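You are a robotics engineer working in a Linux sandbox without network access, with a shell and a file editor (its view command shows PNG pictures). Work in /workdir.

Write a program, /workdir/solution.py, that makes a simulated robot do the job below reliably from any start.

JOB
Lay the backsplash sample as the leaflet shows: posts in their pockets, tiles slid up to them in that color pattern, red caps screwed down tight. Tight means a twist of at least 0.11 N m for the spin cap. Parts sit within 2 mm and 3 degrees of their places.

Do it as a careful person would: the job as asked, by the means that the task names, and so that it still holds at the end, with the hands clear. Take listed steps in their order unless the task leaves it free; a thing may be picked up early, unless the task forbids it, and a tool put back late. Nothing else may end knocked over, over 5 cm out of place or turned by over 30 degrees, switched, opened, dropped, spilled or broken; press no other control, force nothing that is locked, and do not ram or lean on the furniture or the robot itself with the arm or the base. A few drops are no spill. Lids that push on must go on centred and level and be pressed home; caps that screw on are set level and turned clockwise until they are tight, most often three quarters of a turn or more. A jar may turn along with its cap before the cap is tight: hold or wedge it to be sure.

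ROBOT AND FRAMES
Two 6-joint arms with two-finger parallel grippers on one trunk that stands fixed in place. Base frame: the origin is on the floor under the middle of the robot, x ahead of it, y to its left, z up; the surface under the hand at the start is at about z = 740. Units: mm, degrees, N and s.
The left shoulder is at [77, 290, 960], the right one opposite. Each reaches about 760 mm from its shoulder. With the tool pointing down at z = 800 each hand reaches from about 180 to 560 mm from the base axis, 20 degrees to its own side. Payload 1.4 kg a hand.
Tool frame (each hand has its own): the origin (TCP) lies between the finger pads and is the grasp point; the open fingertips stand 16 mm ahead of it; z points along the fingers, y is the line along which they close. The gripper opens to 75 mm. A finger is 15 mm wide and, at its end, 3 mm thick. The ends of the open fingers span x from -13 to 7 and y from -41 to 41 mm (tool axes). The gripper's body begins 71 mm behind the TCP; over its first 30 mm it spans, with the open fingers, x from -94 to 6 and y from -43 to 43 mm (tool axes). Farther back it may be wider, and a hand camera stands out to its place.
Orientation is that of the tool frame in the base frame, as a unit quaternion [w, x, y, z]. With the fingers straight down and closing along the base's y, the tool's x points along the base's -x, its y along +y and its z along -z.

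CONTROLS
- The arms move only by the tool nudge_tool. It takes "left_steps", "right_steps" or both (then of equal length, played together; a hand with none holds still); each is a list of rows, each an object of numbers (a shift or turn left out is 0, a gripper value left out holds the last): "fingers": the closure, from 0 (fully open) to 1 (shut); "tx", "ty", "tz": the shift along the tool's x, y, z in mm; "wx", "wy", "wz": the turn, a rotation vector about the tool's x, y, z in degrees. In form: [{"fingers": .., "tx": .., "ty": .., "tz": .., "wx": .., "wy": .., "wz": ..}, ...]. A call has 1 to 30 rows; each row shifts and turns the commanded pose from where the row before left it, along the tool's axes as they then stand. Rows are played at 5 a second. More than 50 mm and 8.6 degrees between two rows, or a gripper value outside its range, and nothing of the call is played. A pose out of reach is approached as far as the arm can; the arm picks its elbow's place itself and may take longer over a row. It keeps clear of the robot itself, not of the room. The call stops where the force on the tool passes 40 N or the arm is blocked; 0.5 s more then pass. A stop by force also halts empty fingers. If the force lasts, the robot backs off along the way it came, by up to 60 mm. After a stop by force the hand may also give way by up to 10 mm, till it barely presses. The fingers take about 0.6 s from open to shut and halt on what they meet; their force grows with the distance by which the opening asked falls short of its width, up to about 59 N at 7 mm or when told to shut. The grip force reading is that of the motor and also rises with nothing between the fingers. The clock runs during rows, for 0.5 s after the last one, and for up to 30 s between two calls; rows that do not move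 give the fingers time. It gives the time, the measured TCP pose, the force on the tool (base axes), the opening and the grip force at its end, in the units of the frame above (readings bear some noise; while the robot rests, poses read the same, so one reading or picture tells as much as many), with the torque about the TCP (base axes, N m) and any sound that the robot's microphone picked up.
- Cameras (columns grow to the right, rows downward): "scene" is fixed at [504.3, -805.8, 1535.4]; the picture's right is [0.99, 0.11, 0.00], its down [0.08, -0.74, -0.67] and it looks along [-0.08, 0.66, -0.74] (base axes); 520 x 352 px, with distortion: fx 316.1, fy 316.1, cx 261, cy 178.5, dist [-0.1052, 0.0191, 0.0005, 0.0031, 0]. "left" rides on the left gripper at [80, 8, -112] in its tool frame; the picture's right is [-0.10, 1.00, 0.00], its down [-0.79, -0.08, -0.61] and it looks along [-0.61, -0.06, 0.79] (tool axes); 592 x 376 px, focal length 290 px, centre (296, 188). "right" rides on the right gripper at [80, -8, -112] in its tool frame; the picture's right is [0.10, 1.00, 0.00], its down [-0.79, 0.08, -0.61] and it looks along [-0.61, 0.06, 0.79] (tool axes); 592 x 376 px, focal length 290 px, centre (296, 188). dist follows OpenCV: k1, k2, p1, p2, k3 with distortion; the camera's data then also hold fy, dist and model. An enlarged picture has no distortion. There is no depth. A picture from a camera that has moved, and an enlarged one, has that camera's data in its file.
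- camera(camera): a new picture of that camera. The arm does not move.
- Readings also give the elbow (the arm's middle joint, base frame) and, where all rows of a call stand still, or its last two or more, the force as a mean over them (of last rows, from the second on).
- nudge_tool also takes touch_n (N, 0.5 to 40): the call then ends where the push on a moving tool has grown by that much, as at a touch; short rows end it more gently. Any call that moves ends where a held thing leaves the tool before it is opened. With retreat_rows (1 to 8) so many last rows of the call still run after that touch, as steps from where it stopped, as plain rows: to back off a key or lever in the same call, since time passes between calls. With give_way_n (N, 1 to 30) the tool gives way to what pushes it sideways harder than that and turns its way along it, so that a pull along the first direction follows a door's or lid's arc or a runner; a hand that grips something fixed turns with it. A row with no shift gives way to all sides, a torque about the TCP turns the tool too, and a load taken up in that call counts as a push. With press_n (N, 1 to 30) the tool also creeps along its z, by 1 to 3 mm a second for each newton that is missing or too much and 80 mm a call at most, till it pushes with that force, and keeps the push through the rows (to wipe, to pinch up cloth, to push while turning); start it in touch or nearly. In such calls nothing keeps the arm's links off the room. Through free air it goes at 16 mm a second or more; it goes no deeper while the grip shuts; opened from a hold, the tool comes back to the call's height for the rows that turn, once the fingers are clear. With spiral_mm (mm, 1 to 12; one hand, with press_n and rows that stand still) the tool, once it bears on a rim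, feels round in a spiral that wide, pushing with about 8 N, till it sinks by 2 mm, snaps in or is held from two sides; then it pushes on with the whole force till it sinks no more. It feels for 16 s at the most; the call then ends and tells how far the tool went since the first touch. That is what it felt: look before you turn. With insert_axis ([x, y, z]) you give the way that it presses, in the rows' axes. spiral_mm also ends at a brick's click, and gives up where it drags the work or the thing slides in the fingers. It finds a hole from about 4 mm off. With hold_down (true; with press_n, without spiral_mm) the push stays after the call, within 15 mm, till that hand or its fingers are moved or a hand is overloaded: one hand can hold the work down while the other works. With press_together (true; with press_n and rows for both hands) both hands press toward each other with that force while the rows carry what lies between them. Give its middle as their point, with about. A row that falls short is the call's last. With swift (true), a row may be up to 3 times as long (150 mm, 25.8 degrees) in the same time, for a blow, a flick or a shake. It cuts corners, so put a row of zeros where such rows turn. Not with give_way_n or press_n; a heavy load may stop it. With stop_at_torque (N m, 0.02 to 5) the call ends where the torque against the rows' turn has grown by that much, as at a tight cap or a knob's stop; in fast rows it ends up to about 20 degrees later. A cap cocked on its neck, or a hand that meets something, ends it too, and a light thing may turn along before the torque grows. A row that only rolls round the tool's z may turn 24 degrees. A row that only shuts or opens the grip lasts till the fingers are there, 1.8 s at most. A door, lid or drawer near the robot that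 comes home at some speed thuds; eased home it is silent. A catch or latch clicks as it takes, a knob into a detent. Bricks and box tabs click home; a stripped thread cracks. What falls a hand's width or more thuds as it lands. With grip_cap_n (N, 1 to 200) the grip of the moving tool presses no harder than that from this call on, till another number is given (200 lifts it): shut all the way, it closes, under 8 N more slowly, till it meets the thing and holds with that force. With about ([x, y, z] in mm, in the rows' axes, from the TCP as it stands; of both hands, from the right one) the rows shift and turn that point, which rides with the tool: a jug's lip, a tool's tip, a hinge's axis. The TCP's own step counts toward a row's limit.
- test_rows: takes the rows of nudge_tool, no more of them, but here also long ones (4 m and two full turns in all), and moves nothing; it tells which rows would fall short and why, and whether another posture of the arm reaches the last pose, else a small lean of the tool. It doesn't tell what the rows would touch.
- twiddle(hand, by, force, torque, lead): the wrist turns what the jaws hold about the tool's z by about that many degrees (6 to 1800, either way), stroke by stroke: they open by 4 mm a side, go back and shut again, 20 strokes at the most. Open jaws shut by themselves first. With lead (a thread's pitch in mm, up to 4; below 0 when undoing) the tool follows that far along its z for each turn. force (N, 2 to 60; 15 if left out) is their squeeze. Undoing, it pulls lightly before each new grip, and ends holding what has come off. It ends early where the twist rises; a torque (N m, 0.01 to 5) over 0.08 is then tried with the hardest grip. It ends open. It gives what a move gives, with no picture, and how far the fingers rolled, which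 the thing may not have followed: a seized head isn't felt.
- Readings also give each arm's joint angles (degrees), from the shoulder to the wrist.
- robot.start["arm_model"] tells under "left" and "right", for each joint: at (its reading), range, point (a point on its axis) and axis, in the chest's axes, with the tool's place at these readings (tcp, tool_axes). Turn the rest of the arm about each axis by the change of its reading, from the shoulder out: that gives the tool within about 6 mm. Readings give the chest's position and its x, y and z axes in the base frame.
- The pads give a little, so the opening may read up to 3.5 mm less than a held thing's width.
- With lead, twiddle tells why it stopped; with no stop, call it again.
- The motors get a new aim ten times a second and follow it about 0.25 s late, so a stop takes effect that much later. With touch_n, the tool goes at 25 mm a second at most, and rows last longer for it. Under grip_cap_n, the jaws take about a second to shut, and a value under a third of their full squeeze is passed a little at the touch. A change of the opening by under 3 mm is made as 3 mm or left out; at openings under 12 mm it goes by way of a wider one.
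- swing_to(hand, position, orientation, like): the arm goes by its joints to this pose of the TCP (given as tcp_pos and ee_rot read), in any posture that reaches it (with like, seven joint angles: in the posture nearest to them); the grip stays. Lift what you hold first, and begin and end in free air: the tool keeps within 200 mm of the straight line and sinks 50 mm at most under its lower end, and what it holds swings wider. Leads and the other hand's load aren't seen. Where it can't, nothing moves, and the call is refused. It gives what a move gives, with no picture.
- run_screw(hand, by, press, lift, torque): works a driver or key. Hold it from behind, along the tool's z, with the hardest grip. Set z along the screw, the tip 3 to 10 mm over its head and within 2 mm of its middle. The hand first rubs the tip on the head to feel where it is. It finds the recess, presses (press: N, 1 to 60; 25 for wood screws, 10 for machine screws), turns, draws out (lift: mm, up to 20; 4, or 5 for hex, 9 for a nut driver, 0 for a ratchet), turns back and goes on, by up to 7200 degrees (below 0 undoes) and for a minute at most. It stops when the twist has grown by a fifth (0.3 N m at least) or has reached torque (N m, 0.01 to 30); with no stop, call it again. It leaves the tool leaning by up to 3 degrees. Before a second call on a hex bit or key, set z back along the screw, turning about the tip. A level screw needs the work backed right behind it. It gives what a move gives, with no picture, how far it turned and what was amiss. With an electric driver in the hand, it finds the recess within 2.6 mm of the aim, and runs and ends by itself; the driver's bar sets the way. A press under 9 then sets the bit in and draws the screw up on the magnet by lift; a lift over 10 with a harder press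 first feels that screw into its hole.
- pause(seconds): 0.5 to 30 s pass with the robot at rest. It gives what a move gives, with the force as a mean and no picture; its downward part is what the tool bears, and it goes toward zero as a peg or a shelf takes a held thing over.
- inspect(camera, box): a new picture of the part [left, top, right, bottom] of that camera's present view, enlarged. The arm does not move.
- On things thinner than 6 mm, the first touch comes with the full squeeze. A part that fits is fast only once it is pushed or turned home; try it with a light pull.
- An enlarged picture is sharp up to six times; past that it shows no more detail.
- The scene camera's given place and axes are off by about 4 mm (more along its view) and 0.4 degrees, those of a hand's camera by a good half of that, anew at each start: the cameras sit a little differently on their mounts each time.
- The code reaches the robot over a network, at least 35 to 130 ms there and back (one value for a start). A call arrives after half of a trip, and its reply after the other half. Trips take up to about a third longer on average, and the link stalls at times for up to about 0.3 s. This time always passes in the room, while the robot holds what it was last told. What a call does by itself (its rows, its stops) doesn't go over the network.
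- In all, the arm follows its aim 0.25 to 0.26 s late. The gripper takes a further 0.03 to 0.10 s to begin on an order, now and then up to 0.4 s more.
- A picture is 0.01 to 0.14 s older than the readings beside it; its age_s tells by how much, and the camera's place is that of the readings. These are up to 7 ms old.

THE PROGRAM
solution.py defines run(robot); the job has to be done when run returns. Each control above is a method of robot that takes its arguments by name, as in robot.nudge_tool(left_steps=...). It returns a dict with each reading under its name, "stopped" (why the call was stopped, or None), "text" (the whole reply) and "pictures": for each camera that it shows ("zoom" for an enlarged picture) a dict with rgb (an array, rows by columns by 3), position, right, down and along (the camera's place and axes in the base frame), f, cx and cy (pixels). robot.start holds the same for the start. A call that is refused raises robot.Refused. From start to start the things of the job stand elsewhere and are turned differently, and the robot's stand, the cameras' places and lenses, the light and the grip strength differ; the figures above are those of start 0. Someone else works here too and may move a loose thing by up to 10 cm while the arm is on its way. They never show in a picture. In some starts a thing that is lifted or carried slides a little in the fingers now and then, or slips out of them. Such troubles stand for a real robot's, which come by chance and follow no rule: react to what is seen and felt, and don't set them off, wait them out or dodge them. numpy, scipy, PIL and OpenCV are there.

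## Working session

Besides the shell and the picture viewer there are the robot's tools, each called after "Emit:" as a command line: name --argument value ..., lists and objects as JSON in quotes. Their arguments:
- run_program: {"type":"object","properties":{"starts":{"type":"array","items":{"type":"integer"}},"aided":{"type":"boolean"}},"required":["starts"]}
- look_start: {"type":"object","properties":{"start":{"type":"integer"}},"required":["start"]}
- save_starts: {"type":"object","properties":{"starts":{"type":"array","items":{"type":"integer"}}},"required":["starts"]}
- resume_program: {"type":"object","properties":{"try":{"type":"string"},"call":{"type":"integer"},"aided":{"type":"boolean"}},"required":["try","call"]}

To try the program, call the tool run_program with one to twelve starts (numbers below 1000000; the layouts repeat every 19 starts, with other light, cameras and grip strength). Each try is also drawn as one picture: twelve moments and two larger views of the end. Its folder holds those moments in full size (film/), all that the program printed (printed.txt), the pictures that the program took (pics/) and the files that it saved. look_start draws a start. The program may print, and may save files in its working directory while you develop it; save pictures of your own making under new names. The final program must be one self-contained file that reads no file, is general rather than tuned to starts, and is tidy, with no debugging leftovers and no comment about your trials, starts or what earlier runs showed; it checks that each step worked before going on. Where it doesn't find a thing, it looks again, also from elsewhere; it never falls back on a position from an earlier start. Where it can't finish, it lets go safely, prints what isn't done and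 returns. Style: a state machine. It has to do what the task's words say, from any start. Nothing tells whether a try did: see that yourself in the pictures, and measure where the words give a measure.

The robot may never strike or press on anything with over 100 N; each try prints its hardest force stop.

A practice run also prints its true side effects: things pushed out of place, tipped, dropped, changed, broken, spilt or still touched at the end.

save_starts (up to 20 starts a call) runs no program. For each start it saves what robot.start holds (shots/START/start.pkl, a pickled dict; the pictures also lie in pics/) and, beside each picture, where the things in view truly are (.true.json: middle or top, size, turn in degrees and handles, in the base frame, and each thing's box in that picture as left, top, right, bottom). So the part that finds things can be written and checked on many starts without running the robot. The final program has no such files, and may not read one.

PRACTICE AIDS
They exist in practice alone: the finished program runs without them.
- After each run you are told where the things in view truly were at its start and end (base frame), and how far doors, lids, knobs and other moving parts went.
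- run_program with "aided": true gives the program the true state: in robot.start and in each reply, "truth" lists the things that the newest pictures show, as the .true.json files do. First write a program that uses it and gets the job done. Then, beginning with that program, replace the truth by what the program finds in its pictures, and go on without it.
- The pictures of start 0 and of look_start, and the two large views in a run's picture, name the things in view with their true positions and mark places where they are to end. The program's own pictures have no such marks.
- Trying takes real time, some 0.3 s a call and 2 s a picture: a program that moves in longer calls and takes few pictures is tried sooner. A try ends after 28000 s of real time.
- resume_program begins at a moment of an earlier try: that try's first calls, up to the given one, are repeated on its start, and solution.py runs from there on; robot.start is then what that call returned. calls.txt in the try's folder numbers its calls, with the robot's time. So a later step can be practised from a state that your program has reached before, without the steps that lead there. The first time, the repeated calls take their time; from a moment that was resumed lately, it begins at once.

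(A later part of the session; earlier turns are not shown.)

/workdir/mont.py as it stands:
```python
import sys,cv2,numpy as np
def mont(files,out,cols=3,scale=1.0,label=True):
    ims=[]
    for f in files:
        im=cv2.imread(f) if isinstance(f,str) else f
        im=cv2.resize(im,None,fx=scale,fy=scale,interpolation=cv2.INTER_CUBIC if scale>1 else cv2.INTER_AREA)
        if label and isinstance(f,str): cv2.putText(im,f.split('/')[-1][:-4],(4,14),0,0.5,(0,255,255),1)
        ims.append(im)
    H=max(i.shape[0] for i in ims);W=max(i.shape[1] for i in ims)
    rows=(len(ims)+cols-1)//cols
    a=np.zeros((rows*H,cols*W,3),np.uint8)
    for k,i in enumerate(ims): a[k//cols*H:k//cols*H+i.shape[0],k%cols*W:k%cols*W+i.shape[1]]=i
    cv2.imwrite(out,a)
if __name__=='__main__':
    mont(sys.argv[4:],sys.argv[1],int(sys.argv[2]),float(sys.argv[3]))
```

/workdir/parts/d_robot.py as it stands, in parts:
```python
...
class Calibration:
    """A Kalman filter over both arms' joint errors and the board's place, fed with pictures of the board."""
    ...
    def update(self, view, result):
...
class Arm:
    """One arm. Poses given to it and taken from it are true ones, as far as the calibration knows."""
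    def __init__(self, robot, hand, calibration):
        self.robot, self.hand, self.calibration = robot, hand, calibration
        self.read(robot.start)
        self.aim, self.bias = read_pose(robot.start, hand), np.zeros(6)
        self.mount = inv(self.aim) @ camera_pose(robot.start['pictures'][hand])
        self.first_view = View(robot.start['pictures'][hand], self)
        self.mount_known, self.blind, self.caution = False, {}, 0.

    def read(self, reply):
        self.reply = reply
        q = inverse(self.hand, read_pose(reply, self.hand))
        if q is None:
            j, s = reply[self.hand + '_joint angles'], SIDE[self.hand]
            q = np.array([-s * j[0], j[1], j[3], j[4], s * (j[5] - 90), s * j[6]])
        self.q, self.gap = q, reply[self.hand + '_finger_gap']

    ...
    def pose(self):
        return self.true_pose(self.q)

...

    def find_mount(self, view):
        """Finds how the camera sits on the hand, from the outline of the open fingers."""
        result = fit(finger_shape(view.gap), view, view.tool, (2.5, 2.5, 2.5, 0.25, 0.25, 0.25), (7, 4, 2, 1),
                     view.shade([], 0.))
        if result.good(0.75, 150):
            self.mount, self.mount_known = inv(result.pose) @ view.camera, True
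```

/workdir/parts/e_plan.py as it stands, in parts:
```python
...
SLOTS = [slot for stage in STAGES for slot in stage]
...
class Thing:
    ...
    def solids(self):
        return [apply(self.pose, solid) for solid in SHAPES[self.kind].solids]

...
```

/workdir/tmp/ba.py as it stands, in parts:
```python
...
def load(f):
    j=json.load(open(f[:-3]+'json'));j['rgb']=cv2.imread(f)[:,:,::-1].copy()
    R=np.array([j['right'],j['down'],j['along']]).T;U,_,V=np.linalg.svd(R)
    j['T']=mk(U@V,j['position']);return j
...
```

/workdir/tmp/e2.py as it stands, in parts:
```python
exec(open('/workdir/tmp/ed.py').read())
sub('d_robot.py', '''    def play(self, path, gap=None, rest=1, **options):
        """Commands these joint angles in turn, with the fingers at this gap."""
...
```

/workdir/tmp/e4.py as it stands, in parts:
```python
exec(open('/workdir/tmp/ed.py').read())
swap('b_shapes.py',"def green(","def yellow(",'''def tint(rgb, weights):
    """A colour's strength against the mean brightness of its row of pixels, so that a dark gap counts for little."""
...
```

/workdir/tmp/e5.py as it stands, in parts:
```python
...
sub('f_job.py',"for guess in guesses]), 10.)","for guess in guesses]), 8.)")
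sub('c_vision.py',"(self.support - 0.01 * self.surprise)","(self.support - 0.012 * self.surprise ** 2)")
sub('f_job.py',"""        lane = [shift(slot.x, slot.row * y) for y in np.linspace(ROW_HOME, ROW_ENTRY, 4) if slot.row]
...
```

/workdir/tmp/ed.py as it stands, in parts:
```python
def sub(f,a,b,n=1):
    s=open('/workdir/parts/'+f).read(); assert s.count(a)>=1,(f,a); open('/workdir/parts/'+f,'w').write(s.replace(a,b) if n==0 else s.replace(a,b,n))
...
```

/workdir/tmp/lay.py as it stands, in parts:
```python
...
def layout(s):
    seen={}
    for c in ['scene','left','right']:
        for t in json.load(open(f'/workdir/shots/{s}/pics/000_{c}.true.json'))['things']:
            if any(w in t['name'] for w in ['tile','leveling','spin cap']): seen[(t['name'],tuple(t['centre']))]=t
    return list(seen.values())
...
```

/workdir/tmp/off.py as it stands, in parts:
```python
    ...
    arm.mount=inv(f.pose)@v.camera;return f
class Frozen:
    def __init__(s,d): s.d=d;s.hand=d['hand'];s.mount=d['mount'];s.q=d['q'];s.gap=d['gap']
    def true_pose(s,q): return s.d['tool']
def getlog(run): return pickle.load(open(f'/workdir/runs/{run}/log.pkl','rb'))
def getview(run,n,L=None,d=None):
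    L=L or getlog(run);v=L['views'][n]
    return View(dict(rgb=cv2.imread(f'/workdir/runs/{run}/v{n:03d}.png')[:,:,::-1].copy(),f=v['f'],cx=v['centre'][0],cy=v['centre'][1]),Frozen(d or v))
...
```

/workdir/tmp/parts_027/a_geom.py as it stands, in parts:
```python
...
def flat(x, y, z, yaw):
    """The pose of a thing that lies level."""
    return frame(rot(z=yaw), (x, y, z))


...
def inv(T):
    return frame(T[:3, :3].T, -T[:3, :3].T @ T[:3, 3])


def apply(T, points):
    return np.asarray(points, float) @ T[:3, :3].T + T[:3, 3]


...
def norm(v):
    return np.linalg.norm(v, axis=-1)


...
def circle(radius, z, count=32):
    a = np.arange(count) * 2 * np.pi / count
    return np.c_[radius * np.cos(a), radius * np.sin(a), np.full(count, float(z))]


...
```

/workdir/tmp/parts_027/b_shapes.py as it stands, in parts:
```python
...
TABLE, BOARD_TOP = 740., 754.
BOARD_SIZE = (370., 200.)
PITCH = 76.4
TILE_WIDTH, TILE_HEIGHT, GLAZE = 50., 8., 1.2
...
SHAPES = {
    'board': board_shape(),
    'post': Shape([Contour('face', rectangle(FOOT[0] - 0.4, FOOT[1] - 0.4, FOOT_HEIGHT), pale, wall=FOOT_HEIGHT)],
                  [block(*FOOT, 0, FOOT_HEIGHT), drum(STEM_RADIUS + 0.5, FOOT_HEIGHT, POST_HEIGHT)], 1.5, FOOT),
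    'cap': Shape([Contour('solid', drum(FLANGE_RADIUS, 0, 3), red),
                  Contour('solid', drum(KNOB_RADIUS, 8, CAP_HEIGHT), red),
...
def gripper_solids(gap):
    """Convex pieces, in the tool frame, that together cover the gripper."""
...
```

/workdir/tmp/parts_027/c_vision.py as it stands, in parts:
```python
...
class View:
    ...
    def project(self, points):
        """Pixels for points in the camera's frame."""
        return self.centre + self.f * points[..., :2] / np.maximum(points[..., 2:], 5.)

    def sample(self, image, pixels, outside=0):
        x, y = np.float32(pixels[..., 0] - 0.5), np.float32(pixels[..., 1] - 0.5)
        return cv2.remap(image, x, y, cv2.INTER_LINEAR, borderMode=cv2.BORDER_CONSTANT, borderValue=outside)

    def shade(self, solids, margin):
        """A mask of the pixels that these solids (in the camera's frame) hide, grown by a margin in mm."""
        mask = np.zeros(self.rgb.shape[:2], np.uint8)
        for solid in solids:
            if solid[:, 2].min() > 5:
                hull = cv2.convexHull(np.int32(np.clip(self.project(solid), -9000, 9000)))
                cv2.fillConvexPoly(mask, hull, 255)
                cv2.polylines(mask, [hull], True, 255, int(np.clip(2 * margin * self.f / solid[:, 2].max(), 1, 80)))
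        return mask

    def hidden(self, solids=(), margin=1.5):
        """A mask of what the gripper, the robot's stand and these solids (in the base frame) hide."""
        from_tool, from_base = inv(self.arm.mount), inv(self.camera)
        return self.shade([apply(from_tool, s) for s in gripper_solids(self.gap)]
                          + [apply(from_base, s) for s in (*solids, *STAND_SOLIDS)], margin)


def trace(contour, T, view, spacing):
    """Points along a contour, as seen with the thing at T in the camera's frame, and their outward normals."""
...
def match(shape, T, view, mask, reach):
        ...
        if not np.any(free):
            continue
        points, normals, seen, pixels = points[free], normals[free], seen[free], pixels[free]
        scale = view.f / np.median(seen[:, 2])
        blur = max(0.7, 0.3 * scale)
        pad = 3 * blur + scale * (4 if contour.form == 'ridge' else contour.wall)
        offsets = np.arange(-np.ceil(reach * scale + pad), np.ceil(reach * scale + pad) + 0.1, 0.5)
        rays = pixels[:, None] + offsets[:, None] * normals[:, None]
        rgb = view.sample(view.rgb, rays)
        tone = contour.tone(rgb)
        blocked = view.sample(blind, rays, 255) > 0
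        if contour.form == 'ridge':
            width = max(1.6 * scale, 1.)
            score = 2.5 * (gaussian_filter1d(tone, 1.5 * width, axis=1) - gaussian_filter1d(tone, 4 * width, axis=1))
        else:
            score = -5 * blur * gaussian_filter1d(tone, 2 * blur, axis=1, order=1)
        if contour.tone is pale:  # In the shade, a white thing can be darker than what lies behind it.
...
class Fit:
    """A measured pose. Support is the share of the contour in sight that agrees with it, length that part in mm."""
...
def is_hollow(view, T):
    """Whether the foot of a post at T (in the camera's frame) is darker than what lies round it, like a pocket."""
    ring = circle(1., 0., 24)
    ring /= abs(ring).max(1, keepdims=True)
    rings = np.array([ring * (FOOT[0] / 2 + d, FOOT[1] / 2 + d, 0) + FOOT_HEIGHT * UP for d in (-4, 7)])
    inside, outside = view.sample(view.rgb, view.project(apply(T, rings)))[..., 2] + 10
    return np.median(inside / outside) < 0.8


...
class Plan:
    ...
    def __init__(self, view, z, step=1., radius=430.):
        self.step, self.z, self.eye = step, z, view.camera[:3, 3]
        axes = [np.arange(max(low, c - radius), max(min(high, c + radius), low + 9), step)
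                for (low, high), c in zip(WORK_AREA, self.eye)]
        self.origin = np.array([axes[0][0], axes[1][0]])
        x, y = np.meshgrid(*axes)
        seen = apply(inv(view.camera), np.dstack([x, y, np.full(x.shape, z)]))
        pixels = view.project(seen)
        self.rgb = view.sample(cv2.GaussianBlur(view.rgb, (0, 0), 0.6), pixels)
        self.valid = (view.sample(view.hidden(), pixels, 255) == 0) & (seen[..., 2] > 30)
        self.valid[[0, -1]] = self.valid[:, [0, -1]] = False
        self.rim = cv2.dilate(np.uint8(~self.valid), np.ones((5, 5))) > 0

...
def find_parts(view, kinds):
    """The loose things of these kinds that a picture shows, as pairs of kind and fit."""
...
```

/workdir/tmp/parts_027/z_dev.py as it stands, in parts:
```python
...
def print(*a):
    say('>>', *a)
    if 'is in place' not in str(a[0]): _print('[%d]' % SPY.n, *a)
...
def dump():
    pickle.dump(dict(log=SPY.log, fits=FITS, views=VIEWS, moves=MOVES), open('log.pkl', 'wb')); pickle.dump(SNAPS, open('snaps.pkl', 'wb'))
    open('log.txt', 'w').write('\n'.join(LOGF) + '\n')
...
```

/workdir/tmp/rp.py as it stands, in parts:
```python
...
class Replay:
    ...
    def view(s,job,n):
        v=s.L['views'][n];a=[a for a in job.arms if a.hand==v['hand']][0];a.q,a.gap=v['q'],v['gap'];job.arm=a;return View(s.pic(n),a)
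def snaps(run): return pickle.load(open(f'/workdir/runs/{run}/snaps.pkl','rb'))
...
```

```bash
cd /workdir; cat parts/z_dev.py; ls runs | tail -50; cat tmp/ov.py; cat tmp/lay.py | head -40
```

```text
# ---- development harness
import pickle, os, sys, time, traceback, copy
np.set_printoptions(precision=1, suppress=True, linewidth=200)
LOGF = []
class Spy:
    def __init__(s, robot):
        s.robot = robot; s.start = robot.start; s.Refused = robot.Refused; s.log = []; s.t = robot.start.get('t', 0); s.n = 0
    def __getattr__(s, name):
        if name.startswith('__'): raise AttributeError(name)
        def f(**k):
            s.n += 1
            r = getattr(s.robot, name)(**k); s.t = r.get('t', s.t)
            s.log.append(dict(n=s.n, name=name, args=k, r={a: b for a, b in r.items() if a != 'pictures'}))
            extra = {a: b for a, b in r.items() if not a.startswith(('left', 'right', 'chest')) and a not in ('t', 'text', 'pictures', 'truth', 'stopped')}
            extra = {a: b for a, b in extra.items() if name == 'nudge_tool' or name == 'swing_to'}
            extra.update({a: b for a, b in r.items() if 'out of reach' in a})
            if extra or r.get('stopped'): say('!!', name, extra, r.get('stopped'))
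            return r
        return f
    def __reduce__(s): return (get_spy, ())
def get_spy(): return SPY
FITS = []
_fit = fit
def fit(shape, v, guess, spread, reaches, mask):
    r = _fit(shape, v, guess, spread, reaches, mask)
    kind = [k for k, s in SHAPES.items() if s is shape]
    FITS.append(dict(kind=kind[0] if kind else None, guess=guess, spread=spread, reaches=reaches, res=r.__dict__,
                     views=[dict(n=v.n, hand=v.arm.hand, q=v.q, gap=v.gap, tool=v.tool, mount=v.arm.mount.copy(), f=v.f)]))
    return r
_view_init = View.__init__
def _vi(self, picture, arm):
    _view_init(self, picture, arm); self.n = SPY.n
    cv2.imwrite('v%03d.png' % self.n if self.n else 'v000%s.png' % arm.hand, np.asarray(picture['rgb'])[:, :, ::-1])
    VIEWS[self.n] = dict(f=self.f, centre=self.centre, hand=arm.hand, q=self.q, gap=self.gap, tool=self.tool, mount=arm.mount.copy())
View.__init__ = _vi
VIEWS = {}; MOVES = []; SNAPS = {}
_glide = Arm.glide
def _gl(self, poses, *a, **k):
    q0 = self.q; _glide(self, poses, *a, **k)
    MOVES.append(dict(n=SPY.n, hand=self.hand, q0=q0, q=self.q, goal=self.joints_for(poses[-1]), cmd=inverse(self.hand, self.aim), miss=self.miss(poses[-1]), learn=True, bias=self.bias.copy()))
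Arm.glide = _gl
def say(*a): LOGF.append(' '.join(['[%d %.0fs]' % (SPY.n, SPY.t)] + ['%.2f' % x if isinstance(x, float) else str(x) for x in a]))
_print = print
def print(*a):
    say('>>', *a)
    if 'is in place' not in str(a[0]): _print('[%d]' % SPY.n, *a)
def lastfit(): r = FITS[-1]['res']; return 's%.2f l%.0f' % (r['support'], r['length'])
def wrapm(name, after=None, before=None):
    old = getattr(Job, name)
    def f(self, *a, **k):
        if before: before(self, *a)
        r = old(self, *a, **k)
        if after: after(self, r, *a)
        return r
    setattr(Job, name, f)
def dumps(job):
    def enc(o):
        if isinstance(o, Arm): return ('Arm', o.hand)
        if isinstance(o, (Thing, Route, Slot)): return (type(o).__name__, id(o), {k: enc(v) for k, v in o.__dict__.items()})
        if isinstance(o, (list, set)): return (type(o).__name__, [enc(x) for x in o])
        if isinstance(o, Counter): return ('Counter', [(enc(k), v) for k, v in o.items()])
        if isinstance(o, dict): return ('dict', [(enc(k), enc(v)) for k, v in o.items()])
        return ('raw', copy.deepcopy(o))
    return dict(job={k: enc(v) for k, v in job.__dict__.items() if k not in ('robot', 'calibration', 'arms', 'survey')}, cal=copy.deepcopy(job.calibration.__dict__),
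                arms=[copy.deepcopy({k: v for k, v in a.__dict__.items() if k not in ('robot', 'calibration', 'first_view', 'blind')}) for a in job.arms],
                pic=[(a.first_view.f, a.first_view.centre) for a in job.arms])
def loads(S, robot):
    job = Job.__new__(Job); job.robot = robot; job.calibration = Calibration(); job.calibration.__dict__.update(S['cal']); job.arms = []; seen = {}
    for d, (f, c) in zip(S['arms'], S['pic']):
        a = Arm.__new__(Arm); a.__dict__.update(d); a.robot, a.calibration, a.blind = robot, job.calibration, {}
        a.first_view = View(dict(rgb=np.zeros((376, 592, 3), np.uint8), f=f, cx=c[0], cy=c[1]), a); job.arms.append(a)
    def dec(e):
        if e[0] == 'Arm': return [a for a in job.arms if a.hand == e[1]][0]
        if e[0] in ('Thing', 'Route', 'Slot'):
            if e[1] not in seen: seen[e[1]] = globals()[e[0]](**{k: dec(v) for k, v in e[2].items()})
            return seen[e[1]]
        if e[0] in ('list', 'set'): return {'list': list, 'set': set}[e[0]](dec(x) for x in e[1])
        if e[0] == 'Counter': return Counter({dec(k): v for k, v in e[1]})
        if e[0] == 'dict': return {dec(k): dec(v) for k, v in e[1]}
        return e[1]
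    job.__dict__.update({k: dec(v) for k, v in S['job'].items()})
    return job
for st in State:
    def bef(self, st=st):
        SNAPS.setdefault(SPY.n, (st.name, dumps(self)))
        if st is not State.PLAN: say(st.name, self.arm.hand)
    wrapm(st.name.lower(), before=bef)
def descr(job, r):
    ro = job.route
    if r is State.APPROACH:
        g = ro.grip
        say('route', ro.slot, 'from', ro.thing.pose[:3, 3], 'cost', float(ro.cost), 'draw %d' % ro.draw if ro.draw else '%s grip %s pitch %.0f %s' % (ro.arm.hand, g[:3, 3], np.degrees(np.arcsin(g[2, 0])), 'ASIDE' * ro.aside))
wrapm('plan', descr)
wrapm('survey', lambda j, r: say('board', j.board[:2, 3], yaw_of(j.board), [(t.kind[:7], *np.int32(t.pose[:3, 3]).tolist(), int(t.credit)) for t in j.loose()], 'rest', [(t.kind[:7], *np.int32(t.pose[:2, 3]).tolist(), int(t.credit)) for t in j.sightings if t not in j.loose()]))
wrapm('track', lambda j, r, t, *a: say(' track', t.kind[:7], None if r is None else twist(inv(t.pose) @ r), *['s%.2f l%.0f' % (f['res']['support'], f['res']['length']) for f in FITS[-12:] if f['views'][0]['n'] == SPY.n]))
wrapm('locate_board', lambda j, r, *a: say(' board', twist(inv(j.board) @ r), lastfit()))
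wrapm('measure', lambda j, r, slot, *e: say(' MEASURE', slot, None if r is None else twist(inv(slot.home) @ r)))
wrapm('standoff', lambda j, r, slot: (say(' STANDOFF', slot, float(r)), OFFS.append('%.1f' % r)))
OFFS = []
if os.path.exists('/workdir/tmp/force_mend'):
    _so = Job.standoff
    def _forced(self, slot):
        r = _so(self, slot)
        return max(r, 1.3) if not self.mends[slot] and slot.x > 0 else r
    Job.standoff = _forced
_fs = find_shove
def find_shove(*a):
    r = _fs(*a); say(' shove', r[0].hand, r[1], 'tilt', 180 - tilt_of(r[2])); return r
_fk = find_strokes
def find_strokes(*a):
    r = _fk(*a); say(' strokes', r[0].hand, 'tilt', 180 - tilt_of(r[1]), r[2], r[3]); return r
def dump():
    pickle.dump(dict(log=SPY.log, fits=FITS, views=VIEWS, moves=MOVES), open('log.pkl', 'wb')); pickle.dump(SNAPS, open('snaps.pkl', 'wb'))
    open('log.txt', 'w').write('\n'.join(LOGF) + '\n')
def report(truth):
    b = [t for t in truth if 'backer' in t['name']][0]; B = flat(*b['centre'][:2], BOARD_TOP, b['yaw']); out = []
    for t in truth:
        k = {'leveling post': 'post', 'spin cap': 'cap'}.get(t['name'], t['name'])
        if k not in SHAPES: continue
        p = apply(inv(B), t['centre']); s = min((s for s in SLOTS if s.kind == k), key=lambda s: norm(s.home[:2, 3] - p[:2]))
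        out.append('%s %.1f %.1f z%.1f %s' % (str(s)[:14], *(p[:2] - s.home[:2, 3]), p[2], '' if k == 'cap' else 'y%.1f' % wrap(t['yaw'] - b['yaw'], 180)))
    say('TRUTH', '; '.join(out)); _print('; '.join(out)); _print('standoffs', *OFFS)
def run(robot):
    global SPY
    SPY = Spy(robot)
    try:
        if robot.start.get('t', 0) > 0.5:
            name, n = open('/workdir/tmp/resume.txt').read().split(); SPY.n = int(n)
            st, S = pickle.load(open(f'/workdir/runs/{name}/snaps.pkl', 'rb'))[int(n)]
            job = loads(S, SPY); first = [getattr(job, st.lower())]; survey = job.survey
            job.survey = lambda: (first.pop() if first else survey)()
            if st == 'SURVEY': job.survey = survey
            job.run()
        else: Job(SPY).run()
        if 'truth' in robot.start: report(SPY.camera(camera='scene')['truth'])
    except Exception: say(traceback.format_exc()); traceback.print_exc(file=sys.stdout)
    finally: dump()
024_start54
024_start56
024_start61
024_start65
024_start66
024_start74
025_start57
025_start58
025_start59
025_start60
025_start62
025_start63
025_start64
025_start68
025_start69
025_start70
025_start71
025_start86
026_start105
026_start76
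026_start79
026_start80
026_start84
026_start85
026_start91
026_start92
026_start93
026_start94
026_start95
026_start98
027_start112
027_start113
027_start118
027_start122
027_start123
027_start124
028_start123
029_start123
030_start112
030_start116
030_start117
030_start121
030_start123
030_start129
030_start130
030_start131
030_start137
030_start141
030_start142
030_start143
from off import *
out=[];run=None
for a in sys.argv[3:]:
    if 'start' in a: run=a;L=getlog(run)
    else:
        r=[int(x) for x in a.split('-')]
        out+=[overlay(run,n,L) for n in range(r[0],r[-1]+1) if n in L['views']]
mont(out,'/workdir/tmp/m.png',int(sys.argv[1]),float(sys.argv[2]))
import sys,json
sys.path.insert(0,'/workdir/src')
from kin0 import *
def layout(s):
    seen={}
    for c in ['scene','left','right']:
        for t in json.load(open(f'/workdir/shots/{s}/pics/000_{c}.true.json'))['things']:
            if any(w in t['name'] for w in ['tile','leveling','spin cap']): seen[(t['name'],tuple(t['centre']))]=t
    return list(seen.values())
def margin(h,T):
    q=ik(h,T)
    if q is None: return -99
    lo=LO.copy();lo[2]=22
    return min((q-lo).min(),(HI-q).min())
```

```bash
cd /workdir/tmp; python3 ov.py 3 0.9 030_start143 1-20; head -60 ../runs/030_start143/log.txt | cut -c1-420
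```

```text
[0 0s] SURVEY left
[20 25s] board [ 530.6 -121.6] 90.73 [('blue ha', 443, -473, 757, 417), ('green l', 611, -497, 759, 342), ('white h', 520, -477, 765, 202), ('cap', 457, -560, 754, 163), ('cap', 499, 272, 739, 140), ('post', 431, 274, 745, 126), ('post', 396, 129, 744, 64)] rest [('post', 612, -165, 45), ('post', 551, -10, 46), ('post', 400, 264, 57)]
[20 25s] route left post from [396.  129.2 744.1] cost 2.08 right grip [-2.7  0.  29.7] pitch -25 
[20 25s] APPROACH right
[23 35s] >> No post is where it was seen.
[23 35s] route right post from [400.7 265.  739.7] cost 2.43 left grip [-1.4 -2.4 29.7] pitch -25 
[23 35s] APPROACH right
[28 48s] >> No post is where it was seen.
[28 48s] route left post from [551.6 -10.4 742.9] cost 2.43 right grip [-1.9 -1.9 29.7] pitch -25 
[28 48s] APPROACH left
[33 60s] >> No post is where it was seen.
[33 60s] route left post from [ 612.1 -165.4  744.1] cost 2.29 right grip [-2.7  0.  29.7] pitch -25 
[33 60s] APPROACH right
[36 65s] >> No post is where it was seen.
[36 65s] SURVEY right
[39 69s] board [ 530.6 -121.6] 90.73 [('blue ha', 443, -473, 757, 417), ('white l', 675, 173, 759, 384), ('green l', 611, -497, 759, 342), ('post', 430, 274, 748, 252), ('white h', 520, -477, 765, 202), ('cap', 457, -560, 754, 163), ('cap', 499, 272, 739, 140), ('post', 562, -487, 745, 56)] rest []
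[39 69s] route right post from [430.3 274.3 748.4] cost 2.43 left grip [-1.4 -2.4 29.7] pitch -25 
[39 69s] APPROACH right
[44 80s] GRASP left
[47 83s]  track post [ 0.3 -0.   0.3 -0.1 -0.2 -0.1] s1.00 l124 s1.00 l124 s1.00 l124
[51 89s] PUT left
[54 96s]  track post [-4.1 -6.7  6.   1.7  2.1  4.7] s0.87 l102 s0.83 l98 s0.83 l98
[55 96s]  board [ 0.  -0.1 -0.1  0.1  0.1  0. ] s0.99 l984
[62 103s]  track post [ 6.1  3.4 -6.4 -3.7 -1.1 -1.6] s0.78 l92 s0.94 l111 s0.94 l111
[63 103s]  board [ 1.2 -0.9 -0.4  0.1  0.   0.2] s0.97 l912
[68 107s]  track post [ 0.4  0.5 -0.5  0.3 -0.5 -0.2] s0.99 l117 s0.99 l117 s0.99 l117
[69 107s]  board [-0.6  0.3  1.1 -0.  -0.  -0.1] s0.98 l956
[75 112s]  track post [ 0.1  0.1 -0.1  0.1 -0.1  0. ] s0.97 l116 s0.97 l116 s0.97 l116
[76 112s]  board [-0.6  0.5  0.9  0.   0.2 -0.1] s0.98 l968
[79 115s]  track post [-0.  -0.   0.  -0.   0.1  0.1] s0.97 l116 s0.97 l116 s0.97 l116
[80 115s]  board [-0.6  0.4  0.2  0.   0.1 -0.1] s0.98 l956
[84 123s] CHECK left
[87 126s]  board [-0.5  0.1  0.7  0.1  0.1 -0.1] s0.99 l672
[88 126s]  track post [ 0.7  0.4  0.1 -0.1  0.1  0.1] s0.98 l123 s0.98 l123 s0.98 l123
[88 126s]  MEASURE right post [ 0.7  0.4  0.1 -0.1  0.1  0.1]
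[88 126s] >> The right post is in place.
[88 126s] route left post from [ 562.3 -487.4  745. ] cost 1.69 right grip [-2.8 -0.7 30.1] pitch -18 
[88 126s] APPROACH left
[93 137s] >> No post is where it was seen.
[93 137s] SURVEY right
[96 141s] board [ 531.2 -122. ] 90.71 [('blue ha', 441, -464, 753, 645), ('white h', 520, -478, 755, 412), ('white l', 675, 173, 759, 384), ('green l', 611, -497, 759, 342), ('cap', 457, -560, 754, 245), ('cap', 495, 264, 743, 228), ('post', 555, -72, 739, 94)] rest []
[96 141s] route left post from [555.5 -72.1 739.8] cost 2.08 right grip [-0.7 -2.6 29.7] pitch -25 
[96 141s] APPROACH right
[99 146s] route left post from [544.6 -74.1 737.2] cost 2.90 right grip [-0.  -2.7 29.7] pitch -25 
[99 146s] APPROACH right
[102 152s] >> No post is where it was seen.
[102 152s] SURVEY right
[105 158s] board [ 531.2 -122. ] 90.71 [('white l', 677, 171, 759, 768), ('blue ha', 441, -464, 753, 645), ('white h', 520, -478, 755, 412), ('green l', 611, -497, 759, 342), ('cap', 457, -560, 754, 245), ('cap', 495, 264, 743, 228), ('post', 563, -48, 745, 118)] rest [('post', 563, -490, 62)]
[105 158s] route left post from [563.2 -48.4 745.2] cost 2.09 right grip [ 0.7 -2.6 29.7] pitch -25 
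[105 158s] APPROACH right
[108 162s] >> No post is where it was seen.
[108 162s] route left post from [ 563.2 -490.7  744.7] cost 1.70 right grip [-2.9  0.  30.1] pitch -18 
[108 162s] APPROACH right
[111 167s] >> No post is where it was seen.
[111 167s] route left post from [ 572.9 -408.6  744.5] cost 1.50 right grip [-2.9  0.  30.1] pitch -18 
[111 167s] APPROACH right
[114 171s] >> No post is where it was seen.
[114 171s] SURVEY right
[117 175s] board [ 531.2 -122. ] 90.71 [('blue ha', 441, -464, 753, 873), ('white l', 677, 171, 759, 768), ('green l', 596, -474, 759, 705), ('white h', 520, -477, 754, 625), ('cap', 457, -560, 754, 309), ('cap', 495, 264, 743, 228), ('post', 556, -70, 740, 76)] rest [('post', 479, -467, 50)]
[117 175s] route left post from [556.5 -70.7 740.7] cost 2.08 right grip [-0.7 -2.6 29.7] pitch -25 
```

View /workdir/tmp/m.png

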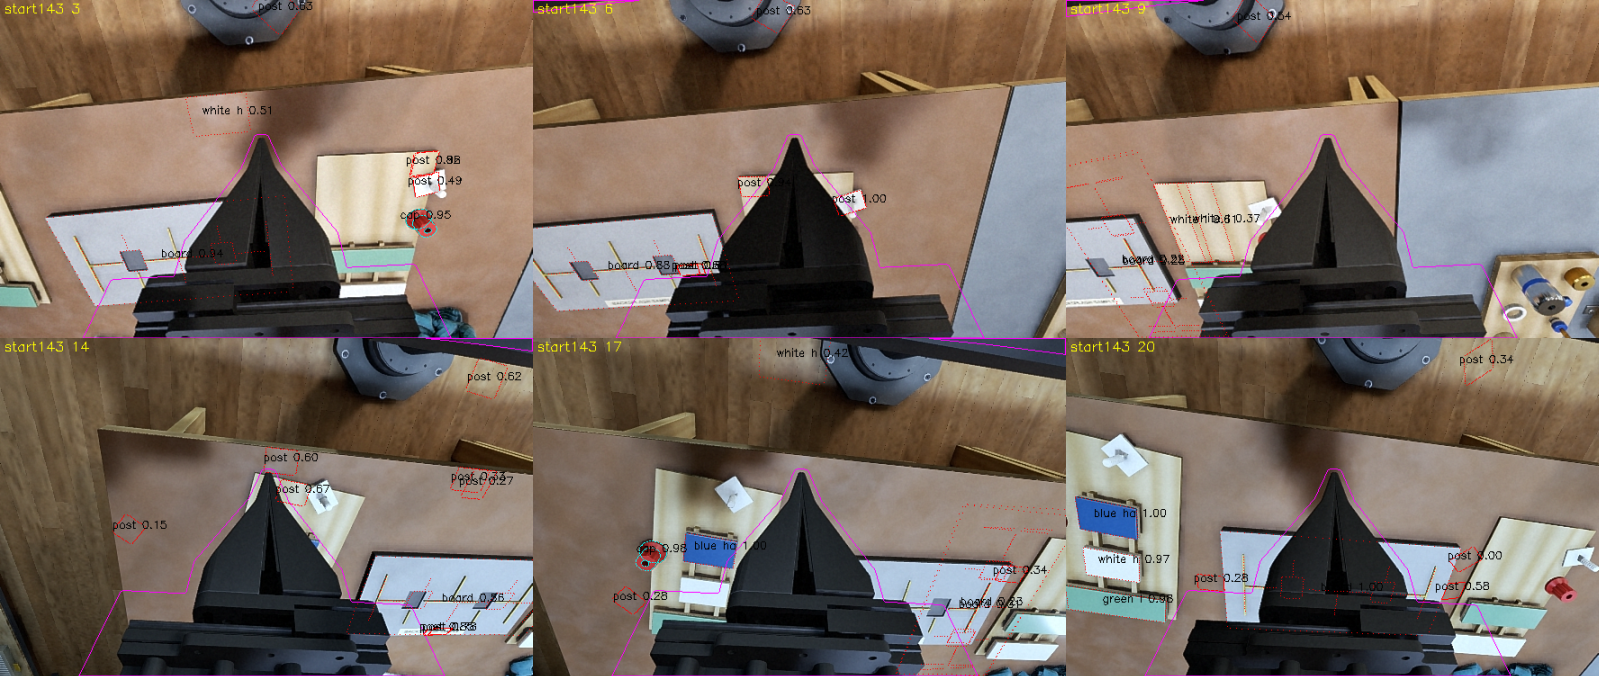

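```bash
cd /workdir/tmp; cat > t66.py <<'E'
from off import *
np.set_printoptions(precision=3,suppress=True,linewidth=220)
rows=[]
for d in sorted(glob.glob('../runs/02[5-7]_*')+glob.glob('../runs/030_*')):
    run=os.path.basename(d);L=getlog(run);by={'left':[],'right':[]};seen=set();fing={'left':[],'right':[]}
    for f in L['fits']:
        n=f['views'][0]['n']
        if f['kind']=='board' and f['res']['support']>0.8 and n not in seen and n and len(by[f['views'][0]['hand']])<8:
            seen.add(n);v=getview(run,n,L,f['views'][0])
            pts=np.array([(x,y,0) for x in range(-175,176,10) for y in (-76,76,84,92)],float)
            px=v.project(apply(inv(v.camera)@f['res']['pose'],pts))[None];ok=v.sample(v.hidden(),px,255)[0]==0
            if ok.sum()<20: continue
            c=v.sample(v.rgb,px)[0][ok]
            by[v.arm.hand].append((np.median(c[:,0]/c[:,1]),np.median(c[:,2]/c[:,1])))
    for n in sorted(L['views']):
        if 0<n<=21:
            v=getview(run,n,L)
            m=v.shade([apply(inv(v.arm.mount),s) for s in gripper_solids(v.gap)[:4]],0)
            m=cv2.erode(m,np.ones((13,13)))>0
            c=v.rgb[m].mean(0);fing[v.arm.hand].append((c[0]/c[1],c[2]/c[1],c[1]))
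    for h in by:
        if by[h] and fing[h]:
            rows.append(np.r_[np.median(by[h],0),np.mean(fing[h],0),np.std(fing[h],0)[:2]])
rows=np.array(rows);print(rows[::4])
for k in (0,1):
    p=np.polyfit(rows[:,2+k],rows[:,k],1);print(p,np.std(rows[:,k]),np.std(rows[:,k]-np.polyval(p,rows[:,2+k])),abs(rows[:,k]-np.polyval(p,rows[:,2+k])).max())
print(rows[-2:])
E
python3 t66.py
```

```text
[[ 1.044  0.962  1.132  0.897 24.675  0.019  0.021]
 [ 0.988  0.989  1.002  0.993 25.232  0.024  0.024]
 [ 0.988  0.984  1.018  0.936 38.25   0.008  0.011]
 [ 1.018  0.943  1.041  0.909 37.326  0.013  0.013]
 [ 0.949  0.951  0.933  0.936 44.929  0.014  0.013]
 [ 0.984  0.974  1.05   0.868 20.96   0.031  0.03 ]
 [ 1.     0.972  1.088  0.89  19.072  0.016  0.018]
 [ 0.974  0.967  1.026  0.897 36.192  0.017  0.012]
 [ 1.072  0.926  1.102  0.901 34.02   0.038  0.032]
 [ 1.063  0.964  1.198  0.864 24.751  0.005  0.028]
 [ 0.995  0.961  1.041  0.869 15.787  0.03   0.024]
 [ 1.001  0.975  1.025  0.97  31.845  0.02   0.02 ]
 [ 0.982  0.993  0.948  1.004 35.929  0.027  0.025]
 [ 0.987  0.975  0.954  0.93  34.373  0.025  0.017]
 [ 0.89   1.026  0.959  0.879 30.988  0.013  0.025]
 [ 0.984  0.993  0.948  1.003 35.864  0.027  0.025]
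 [ 1.007  0.986  1.06   0.922 39.73   0.018  0.021]
 [ 0.89   1.026  0.96   0.879 31.122  0.013  0.025]
 [ 1.006  0.959  1.021  0.942 20.65   0.03   0.027]
 [ 1.015  0.966  1.025  0.91  21.051  0.016  0.014]
 [ 1.011  0.966  1.064  0.905 35.624  0.032  0.029]]
[0.38  0.606] 0.039663732 0.025988363039154392 0.08135884340182553
[0.301 0.696] 0.0338126 0.027634094822451216 0.08936209177413623
[[ 0.968  1.056  1.032  0.986 32.163  0.01   0.017]
 [ 0.887  1.12   0.879  1.114 31.704  0.026  0.032]]
```

```bash
cd /workdir; cp -r parts tmp/parts_030; cat > /tmp/e.py <<'E'
exec(open('/workdir/tmp/ed.py').read())
sub('c_vision.py','''    def shade(self, solids, margin):''','''    def colours(self, pixels, blur=0.):
        """The colours at these pixels, freed of the camera's colour cast."""
        return self.sample(cv2.GaussianBlur(self.rgb, (0, 0), blur) if blur else self.rgb, pixels) / self.arm.cast

    def shade(self, solids, margin):''')
sub('c_vision.py','rgb = view.sample(view.rgb, rays)','rgb = view.colours(rays)')
sub('c_vision.py','view.sample(view.rgb, view.project(apply(T, rings)))[..., 2]','view.colours(view.project(apply(T, rings)))[..., 2]')
sub('c_vision.py','self.rgb = view.sample(cv2.GaussianBlur(view.rgb, (0, 0), 0.6), pixels)','self.rgb = view.colours(pixels, 0.6)')
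sub('d_robot.py','''        self.mount_known, self.blind, self.caution = False, {}, 0.
''','''        self.mount_known, self.blind, self.caution = False, {}, 0.
        self.cast, self.greys = np.ones(3, np.float32), []
''')
sub('d_robot.py','''    def find_mount(self, view):''','''    def find_cast(self, view, board, solids):
        """Learns the camera's colour cast from what a picture shows of the board's grey face, round these solids."""
        face = np.array([(x, y, 0.) for x in range(-160, 161, 10) for y in range(-70, 81, 10)])
        pixels = view.project(apply(inv(view.camera) @ board, face))[None]
        greys = view.sample(view.rgb, pixels)[view.sample(view.hidden(solids, 8.), pixels, 255) == 0] + 1
        self.greys += list(greys / greys[:, 1:2])
        if len(self.greys) > 60:
            self.cast = np.float32(np.clip(np.median(self.greys, axis=0) / BOARD_GREY, 0.8, 1.25))

    def find_mount(self, view):''')
sub('b_shapes.py','''BOARD_SIZE = (370., 200.)
''','''BOARD_SIZE, BOARD_GREY = (370., 200.), (1.01, 1., 0.96)
''')
E
python3 /tmp/e.py; cd tmp; sed -i 's/class Frozen:/class Frozen:\n    cast=np.ones(3,np.float32)/' off.py
cat > t67.py <<'E'
# benchmark of the first survey round
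from off import *
import lay,time
from multiprocessing import Pool
cv2.setNumThreads(1)
KINDS={s.kind for s in SLOTS}
def first_round(run,balance=True):
    L=getlog(run);S=pickle.load(open(f'/workdir/runs/{run}/snaps.pkl','rb'))
    ns=sorted(S);n1=ns[1];st=S[n1][1]['cal']['state'];B=flat(*st[26:28],BOARD_TOP,st[28])
    cal=Calibration();cal.state=st
    arms={}
    for d in S[n1][1]['arms']:
        a=Arm.__new__(Arm);a.__dict__.update(d);a.calibration=cal;a.cast=np.ones(3,np.float32);a.greys=[];arms[a.hand]=a
    views=[]
    for n in sorted(L['views']):
        if 0<n<=n1:
            v=getview(run,n,L);v.arm=arms[v.arm.hand];v.n=n;views.append(v)
    if balance:
        for v in views: v.arm.find_cast(v,B,[])
    return views,B,arms
def truth(run):
    return [({'leveling post':'post','spin cap':'cap'}.get(t['name'],t['name']),np.array(t['centre'])) for t in lay.layout(int(run.split('start')[1])%19)]
def one(a):
    run,bal=a;views,B,arms=first_round(run,bal);T=truth(run);out=[]
    for v in views:
        for kind,r in find_parts(v,KINDS):
            d=[(norm(c[:2]-r.pose[:2,3]),i) for i,(k,c) in enumerate(T) if k==kind];dd,i=min(d) if d else (999,-1)
            out.append(dict(run=run,n=v.n,kind=kind,fit=r.__dict__,d=dd,i=i))
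    return run,out,{h:(arms[h].cast,len(arms[h].greys)) for h in arms}
RUNS=[]
seen=set()
for d in sorted(glob.glob('../runs/02[3-7]_*')+glob.glob('../runs/030_*')):
    s=d.split('start')[1]
    if s not in seen: seen.add(s);RUNS.append(os.path.basename(d))
def summary(R):
    for kind in sorted(KINDS):
        tp=fp=miss=0;ms=[]
        for run,out,_ in R:
            o=[x for x in out if x['kind']==kind and x['fit']['support']>=0.8];T=truth(run)
            tp+=sum(x['d']<22 for x in o);fp+=sum(x['d']>=22 for x in o)
            m=[i for i,(k,c) in enumerate(T) if k==kind and not any(x['i']==i and x['d']<22 for x in o)];miss+=len(m);ms+=[run.split('start')[1]]*len(m)
        print(kind,'tp',tp,'fp',fp,'missed',miss,ms)
if __name__=='__main__':
    for tag in sys.argv[1:]:
        t=time.time()
        with Pool(2) as p: R=p.map(one,[(r,tag!='raw') for r in RUNS],1)
        pickle.dump(R,open(f'bench_{tag}.pkl','wb'));print(tag,len(R),time.time()-t);summary(R)
E
OMP_NUM_THREADS=1 timeout 570 python3 t67.py raw wb
```

```text
raw 54 51.34838271141052
blue half tile tp 92 fp 0 missed 0 []
cap tp 227 fp 5 missed 3 ['52', '62', '143']
green long tile tp 111 fp 8 missed 28 ['52', '53', '55', '61', '65', '66', '74', '59', '60', '62', '62', '71', '84', '91', '93', '112', '118', '122', '123', '124', '116', '117', '129', '131', '137', '141', '143', '143']
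post tp 231 fp 41 missed 1 ['143']
white half tile tp 64 fp 24 missed 5 ['52', '71', '86', '91', '94']
white long tile tp 39 fp 5 missed 28 ['47', '48', '52', '55', '56', '61', '65', '66', '74', '62', '86', '105', '80', '84', '85', '93', '94', '112', '113', '118', '122', '123', '124', '130', '131', '141', '142', '143']
wb 54 50.68909311294556
blue half tile tp 92 fp 0 missed 0 []
cap tp 229 fp 5 missed 2 ['62', '143']
green long tile tp 110 fp 8 missed 29 ['52', '53', '55', '61', '65', '66', '74', '59', '60', '62', '62', '71', '84', '85', '91', '93', '112', '118', '122', '123', '124', '116', '117', '129', '131', '137', '141', '143', '143']
post tp 236 fp 35 missed 0 []
white half tile tp 66 fp 25 missed 5 ['52', '71', '86', '91', '94']
white long tile tp 39 fp 3 missed 28 ['47', '48', '52', '55', '56', '61', '65', '66', '74', '62', '86', '105', '80', '84', '85', '93', '94', '112', '113', '118', '122', '123', '124', '130', '131', '141', '142', '143']
```

```bash
cd /workdir/tmp; cat > t68.py <<'E'
from t67 import *
R=pickle.load(open(f'bench_{sys.argv[1]}.pkl','rb'));kind=sys.argv[2];want=sys.argv[3]=='fp';ims=[]
for run,out,_ in R:
    o=[x for x in out if x['kind']==kind and x['fit']['support']>=0.8 and (x['d']>=22)==want]
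    if not o: continue
    views,B,arms=first_round(run)
    for x in o:
        v=[v for v in views if v.n==x['n']][0];f=Fit(**x['fit']);u=v.project(apply(inv(v.camera),f.pose[:3,3]))
        im=np.uint8(np.clip(v.rgb/v.arm.cast,0,255)[:,:,::-1]).copy();r=45 if kind in('post','cap') else 80
        im=cv2.copyMakeBorder(im,200,200,200,200,0);a,b=int(u[0])+200,int(u[1])+200
        c=cv2.resize(im[b-r:b+r,a-r:a+r],(180,180),interpolation=cv2.INTER_CUBIC);k=90/r
        T=inv(v.camera)@f.pose
        for ct in SHAPES[kind].contours:
            for p in v.project(apply(T,trace(ct,T,v,5)[0])): cv2.circle(c,(int((p[0]-int(u[0]))*k+90),int((p[1]-int(u[1]))*k+90)),1,(0,0,255),-1)
        cv2.putText(c,'%s s%.2f l%d d%d'%(run.split('start')[1],f.support,f.length,x['d']),(2,12),0,.42,(0,255,255),1);ims.append(c)
ims=ims[:int(sys.argv[4])] if len(sys.argv)>4 else ims
mont(ims,'/workdir/tmp/m.png',9,1.)
E
python3 t68.py wb post fp; cp m.png m1.png; python3 t68.py wb "white half tile" fp; cp m.png m2.png
```

```text
(no output)
```

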